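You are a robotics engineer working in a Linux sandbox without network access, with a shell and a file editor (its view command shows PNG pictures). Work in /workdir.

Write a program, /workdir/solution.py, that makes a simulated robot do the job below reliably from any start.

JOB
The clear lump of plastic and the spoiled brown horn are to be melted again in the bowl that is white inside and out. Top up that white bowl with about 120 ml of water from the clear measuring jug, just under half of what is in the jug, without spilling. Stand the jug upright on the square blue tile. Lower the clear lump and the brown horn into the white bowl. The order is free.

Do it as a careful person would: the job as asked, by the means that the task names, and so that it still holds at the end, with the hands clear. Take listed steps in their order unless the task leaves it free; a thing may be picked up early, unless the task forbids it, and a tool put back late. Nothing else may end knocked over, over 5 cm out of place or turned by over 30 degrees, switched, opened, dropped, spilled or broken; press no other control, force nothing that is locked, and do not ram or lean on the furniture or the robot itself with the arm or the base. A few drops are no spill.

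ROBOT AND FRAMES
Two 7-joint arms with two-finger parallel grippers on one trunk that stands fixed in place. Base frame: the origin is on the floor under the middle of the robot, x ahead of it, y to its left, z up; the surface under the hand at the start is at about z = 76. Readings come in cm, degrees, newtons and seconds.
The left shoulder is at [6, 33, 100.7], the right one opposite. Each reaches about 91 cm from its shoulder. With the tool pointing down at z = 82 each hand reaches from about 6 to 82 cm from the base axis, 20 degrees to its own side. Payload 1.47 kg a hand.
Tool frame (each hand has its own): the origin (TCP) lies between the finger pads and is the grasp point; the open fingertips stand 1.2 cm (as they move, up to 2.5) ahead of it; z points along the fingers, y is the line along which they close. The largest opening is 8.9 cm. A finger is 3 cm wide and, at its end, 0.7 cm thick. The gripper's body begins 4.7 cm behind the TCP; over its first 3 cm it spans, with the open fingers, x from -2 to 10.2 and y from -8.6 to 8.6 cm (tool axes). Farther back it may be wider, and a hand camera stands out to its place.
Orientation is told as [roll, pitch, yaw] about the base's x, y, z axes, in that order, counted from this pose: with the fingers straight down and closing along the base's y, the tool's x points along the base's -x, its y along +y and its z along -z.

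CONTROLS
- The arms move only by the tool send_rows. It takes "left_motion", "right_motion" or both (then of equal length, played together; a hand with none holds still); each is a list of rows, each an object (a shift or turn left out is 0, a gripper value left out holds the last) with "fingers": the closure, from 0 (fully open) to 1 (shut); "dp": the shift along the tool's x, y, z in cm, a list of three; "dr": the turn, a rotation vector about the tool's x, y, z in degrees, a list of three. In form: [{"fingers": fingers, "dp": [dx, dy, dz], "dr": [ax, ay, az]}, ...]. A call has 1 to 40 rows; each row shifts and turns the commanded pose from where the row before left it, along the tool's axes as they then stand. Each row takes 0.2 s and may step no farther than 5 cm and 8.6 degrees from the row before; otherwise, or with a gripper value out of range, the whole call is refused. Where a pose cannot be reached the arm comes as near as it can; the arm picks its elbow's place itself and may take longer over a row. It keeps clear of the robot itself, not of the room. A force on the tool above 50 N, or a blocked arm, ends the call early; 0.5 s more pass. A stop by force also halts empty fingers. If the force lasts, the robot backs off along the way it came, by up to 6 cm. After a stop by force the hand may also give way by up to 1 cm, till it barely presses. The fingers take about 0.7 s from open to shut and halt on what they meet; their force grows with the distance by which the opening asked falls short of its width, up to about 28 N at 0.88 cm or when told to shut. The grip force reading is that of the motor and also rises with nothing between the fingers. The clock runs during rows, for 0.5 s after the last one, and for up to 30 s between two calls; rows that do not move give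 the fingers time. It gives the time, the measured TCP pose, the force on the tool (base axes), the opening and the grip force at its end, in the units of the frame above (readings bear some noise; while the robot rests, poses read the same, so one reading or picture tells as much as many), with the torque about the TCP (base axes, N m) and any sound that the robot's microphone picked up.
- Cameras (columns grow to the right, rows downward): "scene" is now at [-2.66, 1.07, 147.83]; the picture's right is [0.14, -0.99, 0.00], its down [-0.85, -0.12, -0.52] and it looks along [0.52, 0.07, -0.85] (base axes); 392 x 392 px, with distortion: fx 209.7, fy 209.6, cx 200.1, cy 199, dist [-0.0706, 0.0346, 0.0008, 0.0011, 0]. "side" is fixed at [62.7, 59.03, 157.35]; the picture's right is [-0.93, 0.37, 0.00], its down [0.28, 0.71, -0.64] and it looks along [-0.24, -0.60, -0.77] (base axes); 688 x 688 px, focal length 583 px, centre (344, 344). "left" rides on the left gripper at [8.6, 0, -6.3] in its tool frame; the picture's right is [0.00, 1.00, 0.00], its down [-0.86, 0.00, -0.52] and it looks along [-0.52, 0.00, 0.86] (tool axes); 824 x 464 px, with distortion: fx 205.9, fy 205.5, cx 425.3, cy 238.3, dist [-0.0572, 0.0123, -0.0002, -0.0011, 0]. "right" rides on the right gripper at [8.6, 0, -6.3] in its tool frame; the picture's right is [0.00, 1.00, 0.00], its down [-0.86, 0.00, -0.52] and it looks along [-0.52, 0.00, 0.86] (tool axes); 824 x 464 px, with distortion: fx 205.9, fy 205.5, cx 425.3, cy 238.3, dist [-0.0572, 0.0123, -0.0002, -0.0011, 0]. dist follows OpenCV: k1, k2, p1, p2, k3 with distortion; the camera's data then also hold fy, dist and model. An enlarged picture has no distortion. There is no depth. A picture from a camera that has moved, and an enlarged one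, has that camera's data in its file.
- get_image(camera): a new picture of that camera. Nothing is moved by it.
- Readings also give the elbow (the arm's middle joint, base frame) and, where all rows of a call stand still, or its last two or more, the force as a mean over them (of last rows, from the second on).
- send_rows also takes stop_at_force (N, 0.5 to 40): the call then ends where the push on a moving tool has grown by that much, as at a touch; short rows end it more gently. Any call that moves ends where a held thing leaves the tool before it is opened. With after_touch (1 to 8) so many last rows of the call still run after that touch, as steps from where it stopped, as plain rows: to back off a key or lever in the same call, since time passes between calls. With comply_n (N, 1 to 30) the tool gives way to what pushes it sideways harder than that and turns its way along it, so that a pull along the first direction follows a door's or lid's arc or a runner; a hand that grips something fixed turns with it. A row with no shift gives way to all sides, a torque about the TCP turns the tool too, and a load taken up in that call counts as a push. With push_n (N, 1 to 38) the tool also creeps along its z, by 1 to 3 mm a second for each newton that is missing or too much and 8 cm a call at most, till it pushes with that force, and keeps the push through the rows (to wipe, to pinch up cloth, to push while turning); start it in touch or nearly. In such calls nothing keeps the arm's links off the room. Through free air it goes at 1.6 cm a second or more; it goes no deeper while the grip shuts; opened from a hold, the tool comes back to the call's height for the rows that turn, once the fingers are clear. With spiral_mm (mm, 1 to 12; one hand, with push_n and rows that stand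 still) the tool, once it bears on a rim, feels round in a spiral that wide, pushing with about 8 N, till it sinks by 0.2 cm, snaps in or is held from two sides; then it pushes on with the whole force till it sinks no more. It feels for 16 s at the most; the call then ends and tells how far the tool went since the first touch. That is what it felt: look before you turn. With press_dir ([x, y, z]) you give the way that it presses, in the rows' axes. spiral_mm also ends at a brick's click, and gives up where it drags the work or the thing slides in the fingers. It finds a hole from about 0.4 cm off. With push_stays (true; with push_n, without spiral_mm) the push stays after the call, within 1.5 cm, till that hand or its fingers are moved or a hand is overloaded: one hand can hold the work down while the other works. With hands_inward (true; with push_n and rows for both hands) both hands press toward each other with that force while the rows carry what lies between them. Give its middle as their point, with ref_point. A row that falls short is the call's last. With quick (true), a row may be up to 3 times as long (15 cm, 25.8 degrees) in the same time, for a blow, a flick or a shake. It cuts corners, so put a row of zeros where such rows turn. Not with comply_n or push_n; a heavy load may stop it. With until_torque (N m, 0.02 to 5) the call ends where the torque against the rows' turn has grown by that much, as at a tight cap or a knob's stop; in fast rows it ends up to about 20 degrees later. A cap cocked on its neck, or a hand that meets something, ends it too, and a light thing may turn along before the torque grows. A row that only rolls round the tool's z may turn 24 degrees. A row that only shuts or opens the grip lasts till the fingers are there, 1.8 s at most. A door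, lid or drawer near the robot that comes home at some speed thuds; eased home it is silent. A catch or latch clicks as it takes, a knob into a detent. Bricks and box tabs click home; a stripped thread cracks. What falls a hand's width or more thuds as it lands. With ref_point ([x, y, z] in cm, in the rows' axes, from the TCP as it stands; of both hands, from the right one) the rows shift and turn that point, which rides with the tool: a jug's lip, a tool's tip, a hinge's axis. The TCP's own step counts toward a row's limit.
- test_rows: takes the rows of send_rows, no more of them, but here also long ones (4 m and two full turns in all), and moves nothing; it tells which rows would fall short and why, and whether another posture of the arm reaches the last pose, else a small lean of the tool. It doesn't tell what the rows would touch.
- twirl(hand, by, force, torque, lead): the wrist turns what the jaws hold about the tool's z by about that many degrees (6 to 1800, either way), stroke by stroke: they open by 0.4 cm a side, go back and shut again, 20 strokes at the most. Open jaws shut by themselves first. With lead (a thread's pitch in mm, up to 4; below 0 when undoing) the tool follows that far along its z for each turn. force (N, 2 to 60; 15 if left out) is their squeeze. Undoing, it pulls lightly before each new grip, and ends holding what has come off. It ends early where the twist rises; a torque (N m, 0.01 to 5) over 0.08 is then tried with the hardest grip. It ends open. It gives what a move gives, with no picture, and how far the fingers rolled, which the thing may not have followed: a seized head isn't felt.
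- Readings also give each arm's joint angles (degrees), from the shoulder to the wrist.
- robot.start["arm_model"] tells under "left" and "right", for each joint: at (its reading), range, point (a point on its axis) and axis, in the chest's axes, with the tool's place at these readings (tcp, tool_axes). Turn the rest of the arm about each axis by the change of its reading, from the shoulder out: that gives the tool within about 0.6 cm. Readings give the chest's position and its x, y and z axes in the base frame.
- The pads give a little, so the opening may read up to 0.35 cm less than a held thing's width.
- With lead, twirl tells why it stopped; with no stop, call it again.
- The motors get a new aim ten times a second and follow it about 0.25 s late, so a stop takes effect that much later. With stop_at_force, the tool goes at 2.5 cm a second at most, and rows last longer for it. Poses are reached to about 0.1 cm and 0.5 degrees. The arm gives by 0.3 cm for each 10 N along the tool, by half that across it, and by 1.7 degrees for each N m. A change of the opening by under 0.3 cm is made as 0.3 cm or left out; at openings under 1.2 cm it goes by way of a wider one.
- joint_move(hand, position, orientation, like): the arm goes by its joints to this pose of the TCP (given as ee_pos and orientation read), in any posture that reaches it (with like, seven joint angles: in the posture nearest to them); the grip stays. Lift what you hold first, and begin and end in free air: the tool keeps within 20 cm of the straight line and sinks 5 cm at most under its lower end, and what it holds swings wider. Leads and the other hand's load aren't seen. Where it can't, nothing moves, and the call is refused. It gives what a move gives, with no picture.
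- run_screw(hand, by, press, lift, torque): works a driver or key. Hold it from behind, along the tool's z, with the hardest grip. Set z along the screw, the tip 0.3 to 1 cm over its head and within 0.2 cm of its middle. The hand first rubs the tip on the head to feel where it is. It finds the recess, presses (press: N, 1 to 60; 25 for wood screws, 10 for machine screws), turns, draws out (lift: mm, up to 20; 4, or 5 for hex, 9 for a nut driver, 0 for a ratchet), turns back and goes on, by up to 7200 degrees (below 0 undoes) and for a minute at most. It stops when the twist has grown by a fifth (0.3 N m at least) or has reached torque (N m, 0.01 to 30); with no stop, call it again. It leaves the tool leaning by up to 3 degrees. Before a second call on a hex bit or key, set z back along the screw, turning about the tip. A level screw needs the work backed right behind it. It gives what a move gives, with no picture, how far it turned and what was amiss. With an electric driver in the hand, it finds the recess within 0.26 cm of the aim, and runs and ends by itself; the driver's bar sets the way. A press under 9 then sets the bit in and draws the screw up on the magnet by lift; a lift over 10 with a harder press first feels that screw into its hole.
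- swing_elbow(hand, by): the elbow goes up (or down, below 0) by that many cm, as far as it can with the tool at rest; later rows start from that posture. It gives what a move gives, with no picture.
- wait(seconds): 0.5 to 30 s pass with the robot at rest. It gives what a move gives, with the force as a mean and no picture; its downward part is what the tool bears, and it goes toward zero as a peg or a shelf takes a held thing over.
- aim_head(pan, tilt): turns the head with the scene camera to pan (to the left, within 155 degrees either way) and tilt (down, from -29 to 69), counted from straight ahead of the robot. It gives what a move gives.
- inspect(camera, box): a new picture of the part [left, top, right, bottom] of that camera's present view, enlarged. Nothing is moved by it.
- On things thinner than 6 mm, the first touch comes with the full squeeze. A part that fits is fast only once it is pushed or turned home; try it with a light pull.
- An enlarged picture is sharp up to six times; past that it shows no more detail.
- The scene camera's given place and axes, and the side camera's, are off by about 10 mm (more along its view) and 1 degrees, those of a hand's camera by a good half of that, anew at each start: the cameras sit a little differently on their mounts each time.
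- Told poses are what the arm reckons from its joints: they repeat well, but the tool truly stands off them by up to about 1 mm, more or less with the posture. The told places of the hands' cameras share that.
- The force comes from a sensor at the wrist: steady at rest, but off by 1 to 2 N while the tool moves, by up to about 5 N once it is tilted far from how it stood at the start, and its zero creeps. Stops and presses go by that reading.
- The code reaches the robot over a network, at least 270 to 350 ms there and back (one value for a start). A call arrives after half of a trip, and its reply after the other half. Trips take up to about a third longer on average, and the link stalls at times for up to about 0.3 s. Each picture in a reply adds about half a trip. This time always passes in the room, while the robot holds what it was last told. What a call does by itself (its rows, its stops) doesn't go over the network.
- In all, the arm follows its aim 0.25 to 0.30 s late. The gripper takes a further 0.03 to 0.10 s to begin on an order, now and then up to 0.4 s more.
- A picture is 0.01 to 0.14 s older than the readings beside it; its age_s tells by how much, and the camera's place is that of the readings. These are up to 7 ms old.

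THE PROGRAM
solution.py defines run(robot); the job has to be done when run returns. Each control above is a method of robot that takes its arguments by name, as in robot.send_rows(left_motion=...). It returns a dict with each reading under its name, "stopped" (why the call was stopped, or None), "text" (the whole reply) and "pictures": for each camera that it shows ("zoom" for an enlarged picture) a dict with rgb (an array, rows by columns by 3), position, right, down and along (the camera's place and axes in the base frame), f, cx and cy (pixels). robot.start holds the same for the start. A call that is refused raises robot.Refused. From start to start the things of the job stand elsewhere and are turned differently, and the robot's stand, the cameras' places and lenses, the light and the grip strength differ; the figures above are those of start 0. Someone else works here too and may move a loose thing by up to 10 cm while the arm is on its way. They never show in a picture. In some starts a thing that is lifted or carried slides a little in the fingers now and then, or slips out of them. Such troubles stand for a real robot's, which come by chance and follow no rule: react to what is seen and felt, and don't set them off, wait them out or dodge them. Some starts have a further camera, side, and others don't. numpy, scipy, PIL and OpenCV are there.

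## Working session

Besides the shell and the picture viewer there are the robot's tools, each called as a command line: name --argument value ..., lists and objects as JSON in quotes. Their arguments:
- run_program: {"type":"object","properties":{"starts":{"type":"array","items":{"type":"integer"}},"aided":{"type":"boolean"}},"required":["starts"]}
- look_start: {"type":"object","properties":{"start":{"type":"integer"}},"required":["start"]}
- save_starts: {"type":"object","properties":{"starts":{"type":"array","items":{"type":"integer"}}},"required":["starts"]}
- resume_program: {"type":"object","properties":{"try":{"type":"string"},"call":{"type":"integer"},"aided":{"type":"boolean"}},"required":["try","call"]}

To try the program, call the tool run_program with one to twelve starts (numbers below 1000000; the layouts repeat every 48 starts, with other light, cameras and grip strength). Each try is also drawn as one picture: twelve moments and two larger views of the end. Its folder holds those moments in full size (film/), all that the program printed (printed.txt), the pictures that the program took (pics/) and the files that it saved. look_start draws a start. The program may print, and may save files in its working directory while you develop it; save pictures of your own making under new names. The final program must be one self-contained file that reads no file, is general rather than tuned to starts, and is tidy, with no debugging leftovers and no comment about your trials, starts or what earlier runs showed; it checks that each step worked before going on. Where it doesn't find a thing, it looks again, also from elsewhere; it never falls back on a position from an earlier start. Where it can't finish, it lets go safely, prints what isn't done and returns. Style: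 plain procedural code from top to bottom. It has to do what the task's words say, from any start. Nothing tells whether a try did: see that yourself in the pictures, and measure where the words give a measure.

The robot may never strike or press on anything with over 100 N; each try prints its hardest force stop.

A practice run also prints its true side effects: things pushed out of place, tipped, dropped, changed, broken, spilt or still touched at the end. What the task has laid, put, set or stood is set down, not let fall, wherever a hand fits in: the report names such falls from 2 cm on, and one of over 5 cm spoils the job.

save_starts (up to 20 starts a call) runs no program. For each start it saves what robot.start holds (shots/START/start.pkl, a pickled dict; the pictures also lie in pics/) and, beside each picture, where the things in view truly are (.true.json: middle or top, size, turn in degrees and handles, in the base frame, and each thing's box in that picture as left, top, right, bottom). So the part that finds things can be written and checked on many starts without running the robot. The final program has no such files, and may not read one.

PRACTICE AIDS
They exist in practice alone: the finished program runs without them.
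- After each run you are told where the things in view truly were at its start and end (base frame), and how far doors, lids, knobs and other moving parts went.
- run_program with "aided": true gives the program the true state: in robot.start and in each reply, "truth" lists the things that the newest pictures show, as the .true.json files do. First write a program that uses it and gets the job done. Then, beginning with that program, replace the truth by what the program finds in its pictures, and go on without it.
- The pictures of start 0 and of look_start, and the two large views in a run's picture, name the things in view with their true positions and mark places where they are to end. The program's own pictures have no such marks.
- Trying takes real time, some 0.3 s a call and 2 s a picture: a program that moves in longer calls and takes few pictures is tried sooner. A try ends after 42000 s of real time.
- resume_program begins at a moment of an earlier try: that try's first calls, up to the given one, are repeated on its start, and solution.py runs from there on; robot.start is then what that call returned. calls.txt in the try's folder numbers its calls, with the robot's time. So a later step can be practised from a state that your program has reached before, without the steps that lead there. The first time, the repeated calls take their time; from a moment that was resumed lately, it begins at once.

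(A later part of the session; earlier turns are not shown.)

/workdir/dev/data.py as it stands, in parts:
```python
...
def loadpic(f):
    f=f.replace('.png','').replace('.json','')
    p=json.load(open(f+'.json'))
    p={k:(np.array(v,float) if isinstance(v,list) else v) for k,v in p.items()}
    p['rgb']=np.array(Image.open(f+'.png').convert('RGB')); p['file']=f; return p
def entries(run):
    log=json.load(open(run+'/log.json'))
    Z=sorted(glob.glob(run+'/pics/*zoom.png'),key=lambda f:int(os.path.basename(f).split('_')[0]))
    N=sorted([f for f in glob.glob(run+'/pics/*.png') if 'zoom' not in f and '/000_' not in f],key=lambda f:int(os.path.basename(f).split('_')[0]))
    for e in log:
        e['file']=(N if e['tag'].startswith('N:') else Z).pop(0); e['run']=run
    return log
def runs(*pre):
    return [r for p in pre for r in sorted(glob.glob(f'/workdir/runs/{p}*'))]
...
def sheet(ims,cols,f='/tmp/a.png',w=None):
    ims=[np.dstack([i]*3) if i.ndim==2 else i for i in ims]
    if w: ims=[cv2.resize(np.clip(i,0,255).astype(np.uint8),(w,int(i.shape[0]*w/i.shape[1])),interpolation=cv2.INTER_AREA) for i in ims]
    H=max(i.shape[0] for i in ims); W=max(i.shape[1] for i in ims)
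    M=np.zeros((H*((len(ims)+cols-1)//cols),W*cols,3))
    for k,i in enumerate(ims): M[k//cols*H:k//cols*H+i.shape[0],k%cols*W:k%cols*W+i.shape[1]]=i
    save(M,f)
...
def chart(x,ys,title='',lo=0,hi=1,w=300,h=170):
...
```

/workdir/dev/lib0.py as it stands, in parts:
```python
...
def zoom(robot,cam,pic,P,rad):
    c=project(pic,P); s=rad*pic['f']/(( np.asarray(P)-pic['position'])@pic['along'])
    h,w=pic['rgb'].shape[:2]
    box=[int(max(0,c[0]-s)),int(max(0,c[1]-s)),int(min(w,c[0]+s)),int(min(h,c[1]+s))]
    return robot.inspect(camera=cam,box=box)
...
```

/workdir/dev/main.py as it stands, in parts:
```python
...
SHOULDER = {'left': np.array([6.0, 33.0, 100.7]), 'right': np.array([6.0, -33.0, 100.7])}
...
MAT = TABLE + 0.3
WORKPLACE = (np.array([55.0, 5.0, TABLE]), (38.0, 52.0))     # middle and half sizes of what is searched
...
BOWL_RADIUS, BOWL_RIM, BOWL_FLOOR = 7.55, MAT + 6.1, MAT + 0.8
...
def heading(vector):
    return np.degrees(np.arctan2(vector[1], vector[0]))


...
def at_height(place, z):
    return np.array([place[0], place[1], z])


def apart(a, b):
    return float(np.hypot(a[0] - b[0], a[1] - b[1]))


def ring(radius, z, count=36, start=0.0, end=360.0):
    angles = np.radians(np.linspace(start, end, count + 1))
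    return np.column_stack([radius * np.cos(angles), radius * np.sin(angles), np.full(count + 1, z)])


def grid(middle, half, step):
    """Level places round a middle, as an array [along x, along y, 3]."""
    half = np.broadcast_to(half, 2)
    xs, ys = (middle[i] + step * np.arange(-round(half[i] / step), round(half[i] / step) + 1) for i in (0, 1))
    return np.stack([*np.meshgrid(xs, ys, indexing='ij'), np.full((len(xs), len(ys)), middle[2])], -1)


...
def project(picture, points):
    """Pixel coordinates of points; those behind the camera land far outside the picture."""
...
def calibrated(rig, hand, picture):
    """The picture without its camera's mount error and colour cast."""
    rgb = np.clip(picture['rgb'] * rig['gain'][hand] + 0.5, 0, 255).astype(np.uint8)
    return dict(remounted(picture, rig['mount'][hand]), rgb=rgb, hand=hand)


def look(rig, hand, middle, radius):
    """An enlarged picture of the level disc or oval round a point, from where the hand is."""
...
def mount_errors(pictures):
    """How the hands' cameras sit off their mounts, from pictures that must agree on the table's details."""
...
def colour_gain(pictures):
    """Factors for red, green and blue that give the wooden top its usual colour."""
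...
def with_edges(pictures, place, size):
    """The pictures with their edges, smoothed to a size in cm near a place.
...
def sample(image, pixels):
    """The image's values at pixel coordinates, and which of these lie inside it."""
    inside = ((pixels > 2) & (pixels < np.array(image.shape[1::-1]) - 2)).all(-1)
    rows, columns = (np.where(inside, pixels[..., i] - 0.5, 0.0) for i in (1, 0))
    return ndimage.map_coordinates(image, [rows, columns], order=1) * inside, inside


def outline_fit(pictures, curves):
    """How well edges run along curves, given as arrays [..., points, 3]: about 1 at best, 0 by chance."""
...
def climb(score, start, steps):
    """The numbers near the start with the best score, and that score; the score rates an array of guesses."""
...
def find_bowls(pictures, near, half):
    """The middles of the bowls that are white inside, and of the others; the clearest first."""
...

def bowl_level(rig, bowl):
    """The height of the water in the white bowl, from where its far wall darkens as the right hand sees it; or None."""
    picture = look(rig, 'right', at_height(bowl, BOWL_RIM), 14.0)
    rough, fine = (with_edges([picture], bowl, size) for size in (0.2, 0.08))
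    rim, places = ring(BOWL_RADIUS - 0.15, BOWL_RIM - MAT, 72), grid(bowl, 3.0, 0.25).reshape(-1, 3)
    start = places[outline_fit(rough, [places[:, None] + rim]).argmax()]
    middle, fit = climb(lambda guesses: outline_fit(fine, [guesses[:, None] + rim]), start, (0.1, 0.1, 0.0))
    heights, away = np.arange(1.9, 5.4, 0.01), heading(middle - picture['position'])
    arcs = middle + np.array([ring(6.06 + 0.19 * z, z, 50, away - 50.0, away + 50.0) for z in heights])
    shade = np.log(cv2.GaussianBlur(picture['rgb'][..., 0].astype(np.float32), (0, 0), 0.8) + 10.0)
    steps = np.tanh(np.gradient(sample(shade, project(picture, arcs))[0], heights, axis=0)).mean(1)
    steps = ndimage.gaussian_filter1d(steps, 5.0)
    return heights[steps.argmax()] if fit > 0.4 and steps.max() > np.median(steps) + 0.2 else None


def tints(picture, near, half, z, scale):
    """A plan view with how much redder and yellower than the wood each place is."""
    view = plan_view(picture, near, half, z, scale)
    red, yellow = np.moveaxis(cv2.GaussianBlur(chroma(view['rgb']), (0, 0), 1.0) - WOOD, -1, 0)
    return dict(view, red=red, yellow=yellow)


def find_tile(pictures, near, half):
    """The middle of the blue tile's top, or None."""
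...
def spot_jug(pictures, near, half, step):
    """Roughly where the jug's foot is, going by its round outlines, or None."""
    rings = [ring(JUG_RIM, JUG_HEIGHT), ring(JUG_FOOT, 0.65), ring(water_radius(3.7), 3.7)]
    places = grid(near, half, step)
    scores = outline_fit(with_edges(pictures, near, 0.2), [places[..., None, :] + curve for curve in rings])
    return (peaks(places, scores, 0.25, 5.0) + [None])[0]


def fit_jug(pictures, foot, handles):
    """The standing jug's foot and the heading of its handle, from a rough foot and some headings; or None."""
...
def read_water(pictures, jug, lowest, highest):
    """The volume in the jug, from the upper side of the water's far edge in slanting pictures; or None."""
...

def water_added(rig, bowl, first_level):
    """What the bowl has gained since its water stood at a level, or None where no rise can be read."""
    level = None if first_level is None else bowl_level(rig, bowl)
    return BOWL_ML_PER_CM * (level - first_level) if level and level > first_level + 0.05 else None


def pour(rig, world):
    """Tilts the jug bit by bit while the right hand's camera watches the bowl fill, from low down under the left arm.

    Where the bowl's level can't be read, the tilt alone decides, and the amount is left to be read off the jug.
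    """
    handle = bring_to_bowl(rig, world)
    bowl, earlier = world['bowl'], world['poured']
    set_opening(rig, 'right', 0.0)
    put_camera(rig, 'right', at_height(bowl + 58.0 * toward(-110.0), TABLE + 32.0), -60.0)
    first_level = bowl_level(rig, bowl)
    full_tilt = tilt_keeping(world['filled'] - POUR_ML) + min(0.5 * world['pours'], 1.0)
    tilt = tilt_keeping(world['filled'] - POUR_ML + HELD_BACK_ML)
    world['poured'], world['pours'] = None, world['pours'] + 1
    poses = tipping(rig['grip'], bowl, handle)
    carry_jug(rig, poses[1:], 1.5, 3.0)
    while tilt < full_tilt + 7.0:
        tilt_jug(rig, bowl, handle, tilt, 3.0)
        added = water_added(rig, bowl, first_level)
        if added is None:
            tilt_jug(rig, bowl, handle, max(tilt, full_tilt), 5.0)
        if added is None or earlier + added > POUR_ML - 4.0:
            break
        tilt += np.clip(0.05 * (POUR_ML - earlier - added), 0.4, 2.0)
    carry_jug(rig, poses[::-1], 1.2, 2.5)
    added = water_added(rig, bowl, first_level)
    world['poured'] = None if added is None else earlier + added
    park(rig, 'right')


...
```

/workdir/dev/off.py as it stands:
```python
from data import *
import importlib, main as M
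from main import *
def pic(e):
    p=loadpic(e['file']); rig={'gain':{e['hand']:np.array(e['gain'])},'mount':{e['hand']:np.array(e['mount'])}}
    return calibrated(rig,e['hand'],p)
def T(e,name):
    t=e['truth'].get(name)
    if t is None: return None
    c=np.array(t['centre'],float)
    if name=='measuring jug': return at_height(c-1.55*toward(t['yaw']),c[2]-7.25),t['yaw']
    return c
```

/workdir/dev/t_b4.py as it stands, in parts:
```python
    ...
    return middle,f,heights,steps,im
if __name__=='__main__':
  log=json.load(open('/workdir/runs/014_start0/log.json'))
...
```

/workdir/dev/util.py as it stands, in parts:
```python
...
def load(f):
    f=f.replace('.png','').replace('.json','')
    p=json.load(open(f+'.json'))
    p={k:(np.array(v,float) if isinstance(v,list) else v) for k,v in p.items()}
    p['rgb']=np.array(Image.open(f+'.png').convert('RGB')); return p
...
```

run_program --starts '[36,37,38,39,40,41]'

```text
start 36: the program ran to its end; ended at 227 s after 101 calls; force stops 0; side effects: none; picture: runs/021_start36/film.png
truly, at the start (base frame, cm): measuring jug middle [39.8, 26.0, 83.2], turned -104.0 degrees; white bowl middle [66.0, 11.4, 79.3], turned 118.0 degrees; ceramic tile top [45.0, -33.0, 76.7], turned -95.0 degrees; plastic lump middle [46.5, -5.0, 76.5]; painted horn middle [31.6, -1.8, 79.2], turned 73.0 degrees; ceramic tile middle [45.0, -33.0, 76.3], turned -90.0 degrees
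truly, at the end (base frame, cm): measuring jug middle [45.4, -31.9, 83.9], turned 79.0 degrees; white bowl middle [66.0, 11.4, 79.3], turned 118.0 degrees; ceramic tile top [45.0, -33.0, 76.7], turned -95.0 degrees; plastic lump middle [66.8, 14.0, 78.1]; painted horn middle [65.2, 9.5, 80.0], turned 34.0 degrees; checked tea towel middle [70.3, 38.3, 77.1], its own corners [[58.9, 46.7, 76.3], [58.7, 45.7, 76.9], [58.1, 45.1, 77.5], [60.0, 47.0, 77.8]], 26% lying open; slotted spoon middle [73.8, 53.5, 77.2], turned 5.0 degrees; spoon middle [66.5, 60.5, 76.9], turned -9.0 degrees
Done, with about 125 ml poured.

start 37: the program ran to its end; ended at 227 s after 98 calls; force stops 0; side effects: none; picture: runs/021_start37/film.png
truly, at the start (base frame, cm): measuring jug middle [40.4, 34.0, 83.2], turned -109.0 degrees; white bowl middle [61.8, 18.4, 79.3], turned 80.0 degrees; ceramic tile top [40.0, -33.0, 76.7], turned -95.0 degrees; plastic lump middle [41.5, -5.0, 76.5]; painted horn middle [28.0, -11.1, 79.2], turned 11.0 degrees; green bowl middle [65.7, -12.0, 79.3], turned -90.0 degrees; ceramic tile middle [40.0, -33.0, 76.3], turned -90.0 degrees
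truly, at the end (base frame, cm): measuring jug middle [40.2, -31.8, 83.9], turned 76.0 degrees; white bowl middle [61.8, 18.4, 79.3], turned 81.0 degrees; ceramic tile top [40.0, -33.0, 76.7], turned -95.0 degrees; plastic lump middle [62.1, 21.4, 78.6]; painted horn middle [61.2, 16.3, 80.0], turned 36.0 degrees; checked tea towel middle [65.3, 38.3, 77.1], its own corners [[53.9, 46.7, 76.3], [53.6, 45.7, 76.9], [53.1, 45.1, 77.5], [55.0, 47.0, 77.8]], 26% lying open; slotted spoon middle [68.8, 53.5, 77.2], turned 5.0 degrees; spoon middle [61.5, 60.5, 76.9], turned -9.0 degrees; probe thermometer middle [54.0, -67.0, 76.8], turned -90.0 degrees; ceramic tile middle [40.0, -33.0, 76.3], turned -90.0 degrees
truly, parts that move: thermometer button slides from 0 (shut) to 2 (open) mm: -0 at the start, -0 to -0 on the way, -0 at the end; heat gun switch slides from 0 (shut) to 10 (open) mm: 0 at the start, 0 to 0 on the way, 0 at the end
Done, with about 145 ml poured.

start 38: the program ran to its end; ended at 258 s after 116 calls; force stops 0; side effects: none; picture: runs/021_start38/film.png
truly, at the start (base frame, cm): measuring jug middle [42.5, 35.1, 83.2], turned -63.0 degrees; white bowl middle [79.5, 18.6, 79.3], turned 52.0 degrees; ceramic tile top [45.0, -23.0, 76.7], turned -95.0 degrees; plastic lump middle [46.5, 5.0, 76.5]; painted horn middle [32.9, -19.2, 79.2], turned 99.0 degrees; ceramic tile middle [45.0, -23.0, 76.3], turned -90.0 degrees
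truly, at the end (base frame, cm): measuring jug middle [45.7, -22.0, 83.9], turned 44.0 degrees; white bowl middle [79.7, 18.5, 79.3], turned 53.0 degrees; ceramic tile top [45.0, -23.0, 76.7], turned -95.0 degrees; plastic lump middle [78.5, 19.2, 78.4]; painted horn middle [80.8, 16.3, 78.7], turned 100.0 degrees; checked tea towel middle [70.3, 48.3, 77.1], its own corners [[58.9, 56.7, 76.3], [58.6, 55.7, 76.9], [58.1, 55.1, 77.5], [60.0, 57.0, 77.8]], 26% lying open
truly, parts that move: thermometer button slides from 0 (shut) to 2 (open) mm: -0 at the start, -0 to -0 on the way, -0 at the end; heat gun switch slides from 0 (shut) to 10 (open) mm: 0 at the start, 0 to 0 on the way, 0 at the end; kitchen scale tare button slides from 0 (shut) to 2 (open) mm: -0 at the start, -0 to -0 on the way, -0 at the end
Done, with about 124 ml poured.

start 39: the program ran to its end; ended at 220 s after 98 calls; force stops 0; side effects: none; picture: runs/021_start39/film.png
truly, at the start (base frame, cm): measuring jug middle [37.2, 31.4, 83.2], turned 21.0 degrees; white bowl middle [74.6, 15.4, 79.3], turned -54.0 degrees; ceramic tile top [40.0, -28.0, 76.7], turned -95.0 degrees; plastic lump middle [41.5, 0.0, 76.5]; painted horn middle [31.5, -0.2, 79.2], turned -56.0 degrees; ceramic tile middle [40.0, -28.0, 76.3], turned -90.0 degrees; green bowl middle [65.7, -7.0, 79.3], turned -90.0 degrees
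truly, at the end (base frame, cm): measuring jug middle [41.4, -27.3, 83.9], turned 29.0 degrees; white bowl middle [74.6, 15.4, 79.3], turned -54.0 degrees; ceramic tile top [40.0, -28.0, 76.7], turned -95.0 degrees; plastic lump middle [75.1, 17.2, 78.5]; painted horn middle [74.2, 13.4, 80.0], turned 36.0 degrees; checked tea towel middle [65.3, 43.3, 77.1], its own corners [[53.9, 51.7, 76.3], [53.7, 50.7, 76.9], [53.1, 50.1, 77.5], [55.0, 52.0, 77.8]], 26% lying open; slotted spoon middle [68.8, 58.5, 77.2], turned 5.0 degrees; spoon middle [61.5, 65.5, 76.9], turned -9.0 degrees; probe thermometer middle [54.0, -62.0, 76.8], turned -90.0 degrees; heat gun switch middle [61.5, -65.0, 82.2], slid to 0.0 (shut 0.0, open 1.0)
truly, parts that move: thermometer button slides from 0 (shut) to 2 (open) mm: -0 at the start, -0 to -0 on the way, -0 at the end; heat gun switch slides from 0 (shut) to 10 (open) mm: 0 at the start, 0 to 0 on the way, 0 at the end; dial turns from 0 (shut) to 355 (open) degrees: 0 at the start, 0 to 0 on the way, 0 at the end
Done, with about 118 ml poured.

start 40: the program ran to its end; ended at 219 s after 101 calls; force stops 0; side effects: none; picture: runs/021_start40/film.png
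truly, at the start (base frame, cm): measuring jug middle [39.6, 26.4, 83.2], turned 81.0 degrees; white bowl middle [58.5, 16.1, 79.3], turned -76.0 degrees; ceramic tile top [40.0, -28.0, 76.7], turned -95.0 degrees; plastic lump middle [41.5, 0.0, 76.5]; painted horn middle [28.3, -6.5, 79.2], turned -118.0 degrees; ceramic tile middle [40.0, -28.0, 76.3], turned -90.0 degrees; green bowl middle [65.7, -7.0, 79.3], turned -90.0 degrees
truly, at the end (base frame, cm): measuring jug middle [41.4, -27.1, 83.9], turned 31.0 degrees; white bowl middle [58.5, 16.1, 79.3], turned -76.0 degrees; ceramic tile top [40.0, -28.0, 76.7], turned -95.0 degrees; plastic lump middle [59.3, 18.9, 78.1]; painted horn middle [58.4, 13.6, 80.0], turned -149.0 degrees; checked tea towel middle [65.3, 43.3, 77.1], its own corners [[53.9, 51.7, 76.3], [53.7, 50.7, 76.9], [53.1, 50.1, 77.5], [55.0, 52.0, 77.8]], 26% lying open; slotted spoon middle [68.8, 58.5, 77.2], turned 5.0 degrees; spoon middle [61.5, 65.5, 76.9], turned -9.0 degrees; probe thermometer middle [54.0, -62.0, 76.8], turned -90.0 degrees; heat gun switch middle [61.5, -65.0, 82.2], slid to 0.0 (shut 0.0, open 1.0)
truly, parts that move: thermometer button slides from 0 (shut) to 2 (open) mm: -0 at the start, -0 to -0 on the way, -0 at the end; heat gun switch slides from 0 (shut) to 10 (open) mm: 0 at the start, 0 to 0 on the way, 0 at the end
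Done, with about 128 ml poured.

start 41: the program ran to its end; ended at 226 s after 99 calls; force stops 0; side effects: none; picture: runs/021_start41/film.png
truly, at the start (base frame, cm): measuring jug middle [35.2, 27.4, 83.2], turned -85.0 degrees; white bowl middle [76.2, 22.3, 79.3], turned 100.0 degrees; ceramic tile top [40.0, -23.0, 76.7], turned -95.0 degrees; plastic lump middle [41.5, 5.0, 76.5]; painted horn middle [31.6, -6.5, 79.2], turned -94.0 degrees; ceramic tile middle [40.0, -23.0, 76.3], turned -90.0 degrees; green bowl middle [65.7, -2.0, 79.3], turned -90.0 degrees
truly, at the end (base frame, cm): measuring jug middle [40.0, -22.7, 83.9], turned 27.0 degrees; white bowl middle [76.2, 22.3, 79.3], turned 100.0 degrees; ceramic tile top [40.0, -23.0, 76.7], turned -95.0 degrees; plastic lump middle [76.4, 24.2, 78.3]; painted horn middle [76.1, 20.2, 80.0], turned 46.0 degrees; checked tea towel middle [65.3, 48.3, 77.1], its own corners [[53.9, 56.7, 76.3], [53.7, 55.7, 76.9], [53.1, 55.1, 77.5], [55.0, 57.0, 77.8]], 26% lying open; slotted spoon middle [68.8, 63.5, 77.2], turned 5.0 degrees; probe thermometer middle [54.0, -57.0, 76.8], turned -90.0 degrees; heat gun switch middle [61.5, -60.0, 82.2], slid to 0.0 (shut 0.0, open 1.0); spoon middle [61.5, 70.5, 76.9], turned -9.0 degrees
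truly, parts that move: thermometer button slides from 0 (shut) to 2 (open) mm: -0 at the start, -0 to -0 on the way, -0 at the end; heat gun switch slides from 0 (shut) to 10 (open) mm: 0 at the start, 0 to 0 on the way, 0 at the end; dial turns from 0 (shut) to 355 (open) degrees: 0 at the start, 0 to 0 on the way, 0 at the end; kitchen scale tare button slides from 0 (shut) to 2 (open) mm: -0 at the start, -0 to -0 on the way, -0 at the end
Done, with about 116 ml poured.
```

```bash
cd /workdir; ls runs/021_start37 runs/021_start37/pics | head -80; cut -c1-200 runs/021_start37/calls.txt | sed -n 55,100p; cat runs/021_start37/pics/$(ls runs/021_start37/pics | grep zoom.json | tail -5 | head -1)
```

```text
runs/021_start37:
calls.txt
film
film.png
pics
printed.txt
solution.py

runs/021_start37/pics:
000_left.json
000_left.png
000_right.json
000_right.png
000_scene.json
000_scene.png
000_side.json
000_side.png
004_zoom.json
004_zoom.png
007_zoom.json
007_zoom.png
011_zoom.json
011_zoom.png
012_zoom.json
012_zoom.png
015_zoom.json
015_zoom.png
018_zoom.json
018_zoom.png
020_zoom.json
020_zoom.png
024_zoom.json
024_zoom.png
028_zoom.json
028_zoom.png
034_zoom.json
034_zoom.png
040_zoom.json
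040_zoom.png
047_zoom.json
047_zoom.png
050_zoom.json
050_zoom.png
057_zoom.json
057_zoom.png
063_zoom.json
063_zoom.png
070_zoom.json
070_zoom.png
072_zoom.json
072_zoom.png
074_zoom.json
074_zoom.png
078_zoom.json
078_zoom.png
084_zoom.json
084_zoom.png
092_zoom.json
092_zoom.png
095_zoom.json
095_zoom.png
101_zoom.json
101_zoom.png
104_zoom.json
104_zoom.png
107_zoom.json
107_zoom.png
112_zoom.json
112_zoom.png
120_zoom.json
120_zoom.png
122_zoom.json
122_zoom.png
124_zoom.json
124_zoom.png
55 124.7 s send_rows
56 125.0 s inspect
57 127.1 s send_rows
58 129.7 s joint_move
59 130.0 s inspect
60 132.5 s send_rows
61 132.9 s test_rows
62 137.1 s send_rows
63 138.4 s send_rows
64 138.7 s inspect
65 142.3 s send_rows
66 143.8 s send_rows
67 146.2 s send_rows
68 146.6 s test_rows
69 154.5 s send_rows
70 154.8 s inspect
71 156.8 s send_rows
72 159.4 s send_rows
73 159.8 s inspect
74 165.3 s send_rows
75 172.6 s send_rows
76 176.4 s wait
77 176.8 s inspect
78 178.3 s send_rows
79 182.2 s wait
80 182.5 s inspect
81 189.5 s send_rows
82 189.8 s inspect
83 193.4 s send_rows
84 193.7 s test_rows
85 199.7 s send_rows
86 200.1 s inspect
87 202.1 s send_rows
88 205.2 s send_rows
89 206.4 s send_rows
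90 208.1 s send_rows
91 212.7 s send_rows
92 214.7 s joint_move
93 215.0 s inspect
94 216.9 s send_rows
95 217.2 s inspect
96 219.1 s send_rows
97 219.4 s inspect
98 226.3 s send_rows
{"position": [42.25, -36.38, 108.0], "right": [-0.8631, -0.5051, -0.0024], "down": [-0.4337, 0.7388, 0.5159], "along": [-0.2588, 0.4463, -0.8567], "f": 1014.4, "cx": 1541.1, "cy": -186.2, "age_s": 0.052}
```

```bash
cd /workdir/dev && cat > ver.py <<'EOF'
"""offline check of unaided runs: bowl gauge sequence, jug gauge before/after"""
from off import *
import re
def load_run(r):
    Z=sorted(glob.glob(r+'/pics/*zoom.png'),key=lambda f:int(os.path.basename(f).split('_')[0]))
    P=[loadpic(f) for f in Z]
    for k,p in enumerate(P):
        p['gauge']=abs(p['position'][2]-108)<0.6 and abs(p['right'][0]+0.866)<0.03 and abs(p['right'][1]+0.5)<0.04
        p['hand']='right' if k<2 or p['gauge'] else 'left'
    cf=r+'/cal.pkl'
    if os.path.exists(cf): rig=pickle.load(open(cf,'rb'))
    else:
        rig={'mount':mount_errors(P[:5]),'gain':{h:colour_gain([p for p in P[:5] if p['hand']==h]) for h in SHOULDER}}
        pickle.dump(rig,open(cf,'wb'))
    return [calibrated(rig,p['hand'],p) for p in P]
def level_of(p,bowl):
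    old=M.look; M.look=lambda *a:p
    try: return M.bowl_level(None,bowl)
    finally: M.look=old
def jug_gauge(ps,near,lv):
    spot=spot_jug(ps,near,11.0,0.4); j=fit_jug(ps,spot,range(0,360,5)); return j and read_water(ps,j,*lv)
if __name__=='__main__':
  ims=[]
  for r in runs(*sys.argv[1:]):
    P=load_run(r); bowl=find_bowls(P[:5],*WORKPLACE)[0][0]; tile=find_tile(P[:5],*WORKPLACE); jug=spot_jug(P[:5],*WORKPLACE,0.6)
    G=[p for p in P if p['gauge']]; L=[level_of(p,bowl) for p in G]
    v0=jug_gauge(P[5:8],jug,(3,5)); v1=jug_gauge(P[-3:],tile,(1.6,4.6))
    print(r[-11:],'levels',[l and round(float(l),2) for l in L],'ml',[l and L[0] and round(141*(l-L[0])) for l in L[1:]],'jug',v0 and round(v0),v1 and round(v1),'gone',v0 and v1 and round(v0-v1),flush=True)
    im=G[-1]['rgb']; s=400/max(im.shape[:2]); im=cv2.resize(im,None,fx=s,fy=s,interpolation=cv2.INTER_AREA); cv2.putText(im,r[-11:],(3,14),0,.5,(255,0,0),1); ims.append(im)
  sheet(ims,3)
EOF
python3 ver.py 021
```

```text
021_start36 levels [2.52, 3.19, 3.4, 3.41] ml [94, 124, 125] jug 253 125 gone 127
021_start37 levels [2.52, 3.26, 3.37, 3.37] ml [104, 120, 120] jug 250 136 gone 113
021_start38 levels [None, 2.53, 3.18, 3.32, 3.41, 3.41] ml [None, None, None, None, None] jug 256 128 gone 127
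021_start39 levels [2.51, 3.17, 3.35, 3.35] ml [93, 118, 118] jug 250 142 gone 107
021_start40 levels [None, 2.62, 3.24, 3.39, 3.51, 3.53] ml [None, None, None, None, None] jug 253 130 gone 123
021_start41 levels [None, 2.53, 3.16, 3.36, 3.35] ml [None, None, None, None] jug 254 136 gone 118
```

```bash
cd /workdir/dev && cat ../runs/018_start13/printed.txt | grep -i "pour\|gone"; cat > t_g.py <<'EOF'
from ver import *
def profile(picture,bowl):
    rough, fine = (with_edges([picture], bowl, size) for size in (0.2, 0.08))
    rim, places = ring(BOWL_RADIUS - 0.15, BOWL_RIM - MAT, 72), grid(bowl, 3.0, 0.25).reshape(-1, 3)
    start = places[outline_fit(rough, [places[:, None] + rim]).argmax()]
    middle, fit = climb(lambda g: outline_fit(fine, [g[:, None] + rim]), start, (0.1, 0.1, 0.0))
    heights, away = np.arange(1.9, 5.4, 0.01), heading(middle - picture['position'])
    arcs = middle + np.array([ring(6.06 + 0.19 * z, z, 50, away - 50.0, away + 50.0) for z in heights])
    shade = np.log(cv2.GaussianBlur(picture['rgb'][..., 0].astype(np.float32), (0, 0), 0.8) + 10.0)
    steps = np.tanh(np.gradient(sample(shade, project(picture, arcs))[0], heights, axis=0)).mean(1)
    steps = ndimage.gaussian_filter1d(steps, 5.0)
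    return middle,fit,heights,steps
if __name__=='__main__':
    r=runs(sys.argv[1])[0]; P=load_run(r); bowl=find_bowls(P[:5],*WORKPLACE)[0][0]; G=[p for p in P if p['gauge']]
    rng=np.random.default_rng(0); ims=[]
    for p in G:
        out=[]
        for k in range(8):
            m,fit,h,s=profile(p,bowl+np.r_[rng.normal(0,.15,2),0]); out.append((np.round(m[:2],2).tolist(),round(fit,2),round(h[s.argmax()],2)))
        print(p['file'][-8:],out)
        im=p['rgb'].copy(); 
        u=project(p,m+ring(BOWL_RADIUS+1,BOWL_RIM-MAT)); u2=project(p,m+ring(BOWL_RADIUS,0)); u=np.vstack([u,u2]); a,b=np.maximum(u.min(0).astype(int),0),u.max(0).astype(int)
        im=im[a[1]:b[1],a[0]:b[0]]; ims+=[cv2.resize(im,(400,int(400*im.shape[0]/im.shape[1])),interpolation=cv2.INTER_CUBIC),chart(h,[s],'',-.5,1,400,300)]
    sheet(ims,4)
EOF
python3 t_g.py 021_start37
```

```text
jug: err 0.0 -0.10 filled 252.76 gone 0.00 off tile 46.68 pics 3
jug: err 0.2 0.80 filled 249.56 gone 0.00 off tile 41.60 pics 3
jug: err 0.1 -0.40 filled 251.16 gone 0.00 off tile 41.54 pics 3
  pour 0.1:2.65 68.1:3.19 69.7:3.34 71.2:3.48 0.3:3.7 ml 148.05
jug: err 0.1 0.20 filled 251.16 gone 134.99 off tile 8.87 pics 14
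jug: err 0.2 -1.10 filled 251.16 gone 145.73 off tile 0.50 pics 3
Done, with about 148 ml poured.
095_zoom [([62.04, 18.36], np.float64(0.66), np.float64(2.52)), ([61.92, 17.92], np.float64(0.56), np.float64(2.71)), ([61.92, 17.93], np.float64(0.56), np.float64(2.7)), ([61.92, 17.92], np.float64(0.56), np.float64(2.71)), ([61.92, 17.91], np.float64(0.56), np.float64(2.71)), ([61.93, 17.93], np.float64(0.56), np.float64(2.7)), ([61.93, 17.92], np.float64(0.56), np.float64(2.7)), ([61.91, 17.92], np.float64(0.56), np.float64(2.71))]
101_zoom [([61.92, 17.93], np.float64(0.56), np.float64(3.46)), ([61.94, 17.93], np.float64(0.56), np.float64(3.46)), ([61.93, 17.93], np.float64(0.56), np.float64(3.46)), ([61.93, 17.93], np.float64(0.56), np.float64(3.46)), ([61.94, 17.94], np.float64(0.56), np.float64(3.45)), ([61.94, 17.94], np.float64(0.56), np.float64(3.45)), ([61.93, 17.93], np.float64(0.56), np.float64(3.46)), ([61.92, 17.94], np.float64(0.56), np.float64(3.45))]
104_zoom [([61.93, 17.96], np.float64(0.56), np.float64(3.55)), ([62.01, 18.4], np.float64(0.6), np.float64(3.37)), ([61.93, 17.96], np.float64(0.56), np.float64(3.55)), ([61.92, 17.95], np.float64(0.56), np.float64(3.55)), ([61.94, 17.95], np.float64(0.56), np.float64(3.55)), ([61.93, 17.94], np.float64(0.56), np.float64(3.55)), ([61.94, 17.95], np.float64(0.56), np.float64(3.55)), ([62.02, 18.39], np.float64(0.6), np.float64(3.37))]
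107_zoom [([61.92, 17.92], np.float64(0.56), np.float64(3.55)), ([61.93, 17.92], np.float64(0.57), np.float64(3.56)), ([61.92, 17.92], np.float64(0.56), np.float64(3.55)), ([61.93, 17.91], np.float64(0.56), np.float64(3.56)), ([61.94, 17.93], np.float64(0.57), np.float64(3.55)), ([61.92, 17.93], np.float64(0.56), np.float64(3.55)), ([61.93, 17.92], np.float64(0.57), np.float64(3.55)), ([61.94, 17.93], np.float64(0.57), np.float64(3.55))]
```

View /tmp/a.png

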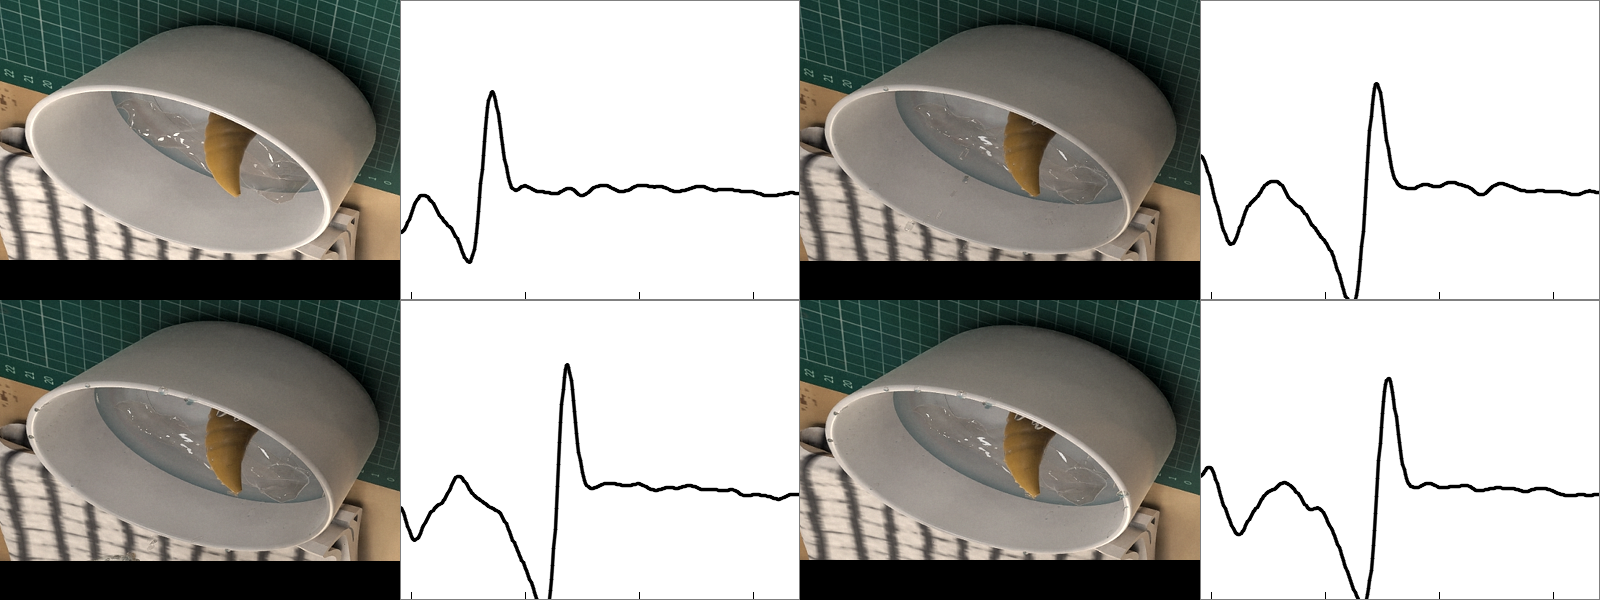

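```bash
cd /workdir/dev; cat > t_g2.py <<'EOF'
from t_g import *
def prof(picture,middle):
    fit=outline_fit(with_edges([picture], middle, 0.08),[middle+ring(BOWL_RADIUS - 0.15, BOWL_RIM - MAT, 72)])
    heights, away = np.arange(1.9, 5.4, 0.01), heading(middle - picture['position'])
    arcs = middle + np.array([ring(6.06 + 0.19 * z, z, 50, away - 50.0, away + 50.0) for z in heights])
    shade = np.log(cv2.GaussianBlur(picture['rgb'][..., 0].astype(np.float32), (0, 0), 0.8) + 10.0)
    steps = np.tanh(np.gradient(sample(shade, project(picture, arcs))[0], heights, axis=0)).mean(1)
    steps = ndimage.gaussian_filter1d(steps, 5.0)
    return fit,heights[steps.argmax()],steps.max()-np.median(steps)
rng=np.random.default_rng(0)
for r in runs(*sys.argv[1:]):
    if os.path.exists(r+'/log.json'):
        E=[e for e in entries(r) if e['tag']=='bowl_level']; G=[pic(e) for e in E]
        if not G: continue
        bowl=at_height(E[0]['middle'],MAT)
    else:
        P=load_run(r); bowl=find_bowls(P[:5],*WORKPLACE)[0][0]; G=[p for p in P if p['gauge'] and apart(p['position'],bowl)>45]
    ms=[]
    for k in range(5):
        m,fit,_,_=profile(G[0],bowl+np.r_[rng.normal(0,.15,2),0]*(k>0))
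        if all(apart(m,o)>.15 for o in ms): ms.append(m)
    for m in ms:
        R=np.array([prof(p,m) for p in G])
        print(r[-11:],np.round(m[:2]-bowl[:2],2),'fit %.2f..%.2f'%(R[:,0].min(),R[:,0].max()),'peak %.2f'%R[:,2].min(),'first %.2f'%R[0,1],np.round(141*(R[1:,1]-R[0,1])).astype(int),flush=True)
EOF
python3 t_g2.py 016 017 018 020 021
```

```text
/016_start0 [-0.15 -0.22] fit 0.68..0.70 peak 0.55 first 2.49 [ 94 114 123 123]
016_start21 [-0.4  -0.47] fit 0.62..0.69 peak 0.56 first 2.54 [ 75 104 111 121 121]
016_start28 [-0.27 -0.45] fit 0.54..0.57 peak 0.62 first 2.71 [ 87 113 121 118]
016_start30 [-0.12  0.15] fit 0.71..0.78 peak 0.59 first 2.57 [100 110 109]
017_start49 [-0.28 -0.07] fit 0.66..0.69 peak 0.61 first 2.53 [ 97 120 117]
017_start49 [-0.26 -0.51] fit 0.53..0.56 peak 0.49 first 2.68 [100 120 118]
017_start50 [-0.27 -0.12] fit 0.67..0.76 peak 0.62 first 2.40 [ 87 113 118 118]
017_start51 [-0.32 -0.1 ] fit 0.65..0.76 peak 0.65 first 2.53 [ 92 107 113 124 125]
017_start53 [-0.27 -0.15] fit 0.80..0.82 peak 0.72 first 2.54 [ 97 109 127 127]
017_start54 [-0.23 -0.12] fit 0.65..0.68 peak 0.63 first 2.51 [ 82 117 118]
017_start55 [-0.42 -0.45] fit 0.66..0.68 peak 0.65 first 2.61 [ 96 120 120]
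017_start55 [-0.4  -0.19] fit 0.66..0.69 peak 0.64 first 2.51 [ 96 120 120]
017_start56 [-0.45 -0.75] fit 0.62..0.65 peak 0.67 first 2.67 [ 93 123 125]
017_start59 [-0.35 -0.1 ] fit 0.58..0.70 peak 0.63 first 2.50 [ 97 121 120]
018_start13 [-0.15 -0.82] fit 0.54..0.57 peak 0.49 first 2.65 [103 125 145 147]
018_start13 [-0.3  -0.32] fit 0.61..0.67 peak 0.55 first 2.48 [103 125 145 147]
018_start14 [-0.07 -0.1 ] fit 0.75..0.75 peak 0.14 first 1.90 []
018_start14 [-0.05 -0.58] fit 0.52..0.52 peak 0.13 first 2.08 []
018_start17 [-0.38 -0.17] fit 0.73..0.73 peak 0.04 first 1.90 []
018_start24 [-0.05  0.17] fit 0.74..0.86 peak 0.57 first 2.50 [ 39  82 107 118 118]
020_start17 [-0.22  0.18] fit 0.76..0.83 peak 0.65 first 2.51 [ 89 117 118]
/020_start7 [-0.17  0.12] fit 0.67..0.80 peak 0.59 first 2.53 [ 63  99 111 116 114]
/020_start8 [-0.4 -0.6] fit 0.54..0.60 peak 0.65 first 2.74 [106 118 124 123]
021_start36 [0.02 0.03] fit 0.78..0.81 peak 0.62 first 2.52 [ 96 123 125]
021_start37 [0.3  0.23] fit 0.59..0.66 peak 0.51 first 2.52 [107 121 120]
021_start37 [ 0.17 -0.2 ] fit 0.56..0.56 peak 0.49 first 2.70 [107 121 120]
021_start38 [-3. -3.] fit 0.00..0.08 peak 0.00 first 1.90 [0 0 0 0 0]
021_start38 [-3.13 -2.54] fit 0.00..0.04 peak 0.00 first 1.90 [494 489 494 494 494]
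021_start39 [ 0.25 -0.15] fit 0.77..0.80 peak 0.60 first 2.51 [ 97 121 120]
021_start40 [-0.12 -0.35] fit 0.71..0.76 peak 0.66 first 2.62 [ 90 110 125 127]
021_start41 [-3. -3.] fit 0.00..0.02 peak 0.00 first 1.90 [ 0 69  0  0]
021_start41 [-2.74 -2.97] fit 0.00..0.05 peak 0.00 first 1.90 [ 0 48  0  0]
021_start41 [-3.06 -2.62] fit 0.00..0.01 peak 0.00 first 1.90 [ 0 45 62 59]
021_start41 [-3.05 -3.18] fit 0.00..0.02 peak 0.00 first 1.90 [16  0 13 18]
```

View /workdir/runs/021_start38/film.png

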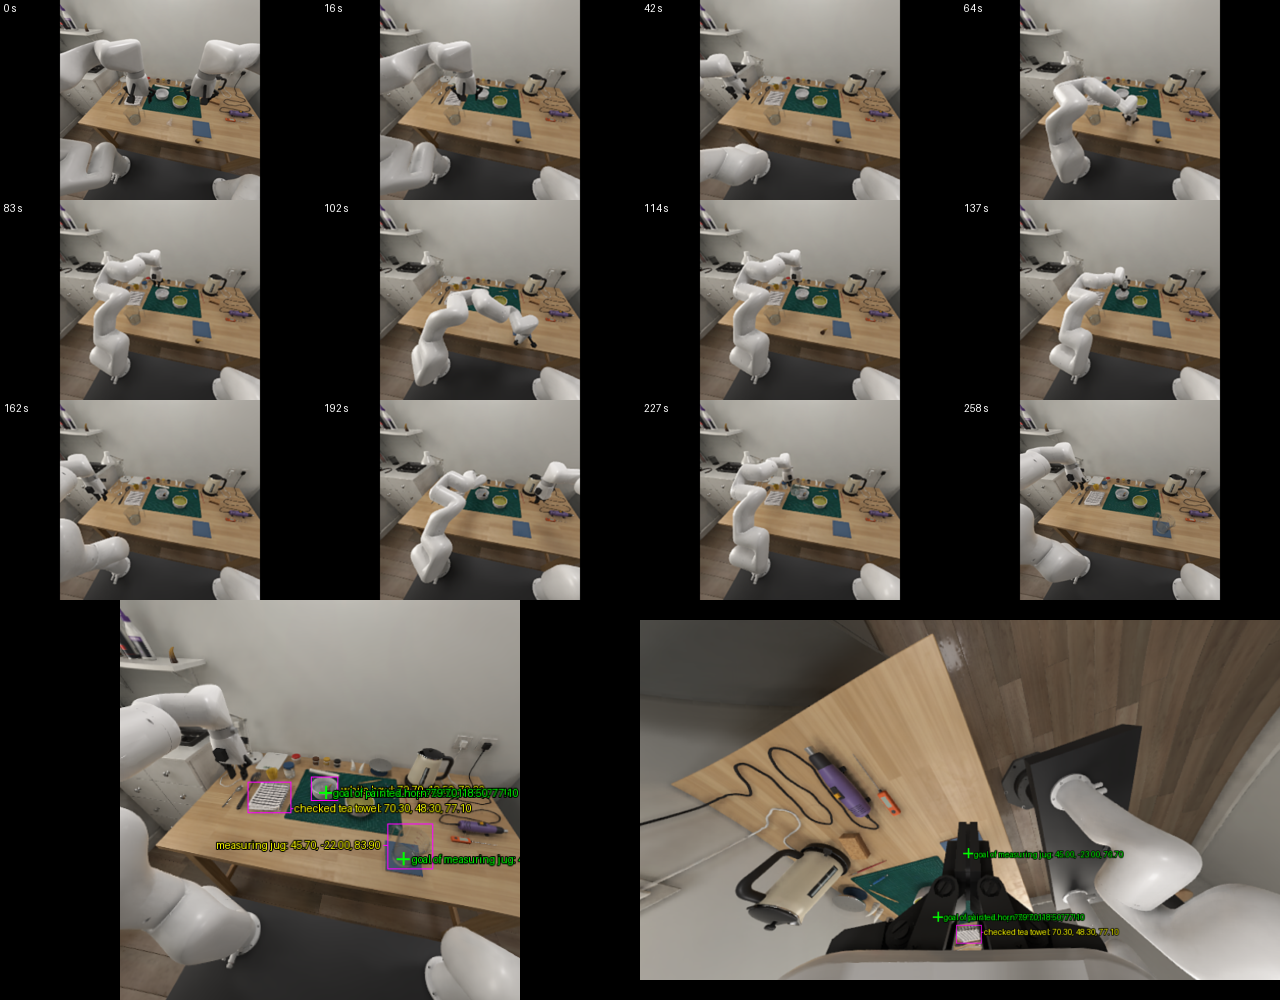

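```bash
cd /workdir && cp dev/main.py dev/main_v21.py && python3 - <<'EOF'
p='dev/main.py'; s=open(p).read()
def rep(a,b):
    global s
    assert s.count(a)==1,(s.count(a),a)
    s=s.replace(a,b)
i=s.index('def bowl_level(rig, bowl):'); j=s.index('def tints(')
s=s[:i]+'''def sight_bowl(rig, bowl):
    """The white bowl's middle as the right hand sees it from the side; levels compare only about the same middle."""
    picture = look(rig, 'right', at_height(bowl, BOWL_RIM), 14.0)
    rough, fine = (with_edges([picture], bowl, size) for size in (0.2, 0.08))
    rim, places = ring(BOWL_RADIUS - 0.15, BOWL_RIM - MAT, 72), grid(bowl, 3.0, 0.25).reshape(-1, 3)
    start = places[outline_fit(rough, [places[:, None] + rim]).argmax()]
    return climb(lambda guesses: outline_fit(fine, [guesses[:, None] + rim]), start, (0.1, 0.1, 0.0))[0]


def bowl_level(rig, middle):
    """The height of the water in the sighted bowl, from where its far wall darkens; or None."""
    picture = look(rig, 'right', at_height(middle, BOWL_RIM), 14.0)
    fit = outline_fit(with_edges([picture], middle, 0.08), [middle + ring(BOWL_RADIUS - 0.15, BOWL_RIM - MAT, 72)])
    heights, away = np.arange(1.9, 5.4, 0.01), heading(middle - picture['position'])
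    arcs = middle + np.array([ring(6.06 + 0.19 * z, z, 50, away - 50.0, away + 50.0) for z in heights])
    shade = np.log(cv2.GaussianBlur(picture['rgb'][..., 0].astype(np.float32), (0, 0), 0.8) + 10.0)
    steps = np.tanh(np.gradient(sample(shade, project(picture, arcs))[0], heights, axis=0)).mean(1)
    steps = ndimage.gaussian_filter1d(steps, 5.0)
    return heights[steps.argmax()] if fit > 0.36 and steps.max() > np.median(steps) + 0.2 else None


'''+s[j:]
rep('''def water_added(rig, bowl, first_level):
    """What the bowl has gained since its water stood at a level, or None where no rise can be read."""
    level = None if first_level is None else bowl_level(rig, bowl)''','''def water_added(rig, middle, first_level):
    """What the sighted bowl has gained since its water stood at a level, or None where no rise can be read."""
    level = None if first_level is None else bowl_level(rig, middle)''')
rep('''    first_level = bowl_level(rig, bowl)
''','''    middle = sight_bowl(rig, bowl)
    first_level = bowl_level(rig, middle)
''')
assert s.count('added = water_added(rig, bowl, first_level)')==2
s=s.replace('added = water_added(rig, bowl, first_level)','added = water_added(rig, middle, first_level)')
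open(p,'w').write(s)
EOF
awk 'length>120{print FILENAME": "FNR}' dev/main.py; cd dev; python3 - <<'EOF'
import re
s=open('ver.py').read()
s=s.replace("p['gauge']=abs(p['position'][2]-108)<0.6 and abs(p['right'][0]+0.866)<0.03 and abs(p['right'][1]+0.5)<0.04","p['gauge']=abs(p['position'][2]-108)<0.6 and abs(p['right'][0]+0.866)<0.01 and abs(p['right'][1]+0.5)<0.015 and p['cy']<50")
s=s.replace("""def level_of(p,bowl):
    old=M.look; M.look=lambda *a:p
    try: return M.bowl_level(None,bowl)""","""def level_of(p,bowl,f='bowl_level'):
    old=M.look; M.look=lambda *a:p
    try: return getattr(M,f)(None,bowl)""")
s=s.replace("L=[level_of(p,bowl) for p in G]","m=level_of(G[0],bowl,'sight_bowl'); L=[level_of(p,m) for p in G]")
open('ver.py','w').write(s)
EOF
python3 ver.py 021; cut -c1-100 ../runs/021_start41/calls.txt | tail -22; python3 - <<'EOF'
import sys; sys.path.insert(0,'/workdir/dev')
from ver import *
P=load_run('/workdir/runs/021_start41'); sheet([p['rgb'] for p in P[-4:]],2,w=600)
EOF
```

```text
021_start36 levels [2.52, 3.2, 3.39, 3.41] ml [96, 123, 125] jug 253 125 gone 127
021_start37 levels [2.52, 3.28, 3.38, 3.37] ml [107, 121, 120] jug 250 136 gone 113
021_start38 levels [2.53, 3.18, 3.32, 3.4, 3.4] ml [92, 111, 123, 123] jug 256 128 gone 127
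021_start39 levels [2.51, 3.2, 3.37, 3.36] ml [97, 121, 120] jug 250 142 gone 107
021_start40 levels [2.62, 3.26, 3.4, 3.51, 3.52] ml [90, 110, 125, 127] jug 253 130 gone 123
021_start41 levels [2.53, 3.17, 3.37, 3.36] ml [90, 118, 117] jug 254 136 gone 118
78 178.3 s inspect
79 180.2 s send_rows
80 184.1 s wait
81 184.4 s inspect
82 191.3 s send_rows
83 191.7 s inspect
84 195.8 s send_rows
85 196.1 s test_rows
86 202.2 s send_rows
87 202.5 s inspect
88 204.5 s send_rows
89 207.1 s send_rows
90 208.5 s send_rows
91 210.2 s send_rows
92 213.4 s send_rows
93 215.1 s joint_move
94 215.4 s inspect
95 217.4 s send_rows
96 217.8 s inspect
97 219.8 s send_rows
98 220.2 s inspect
99 225.8 s send_rows
```

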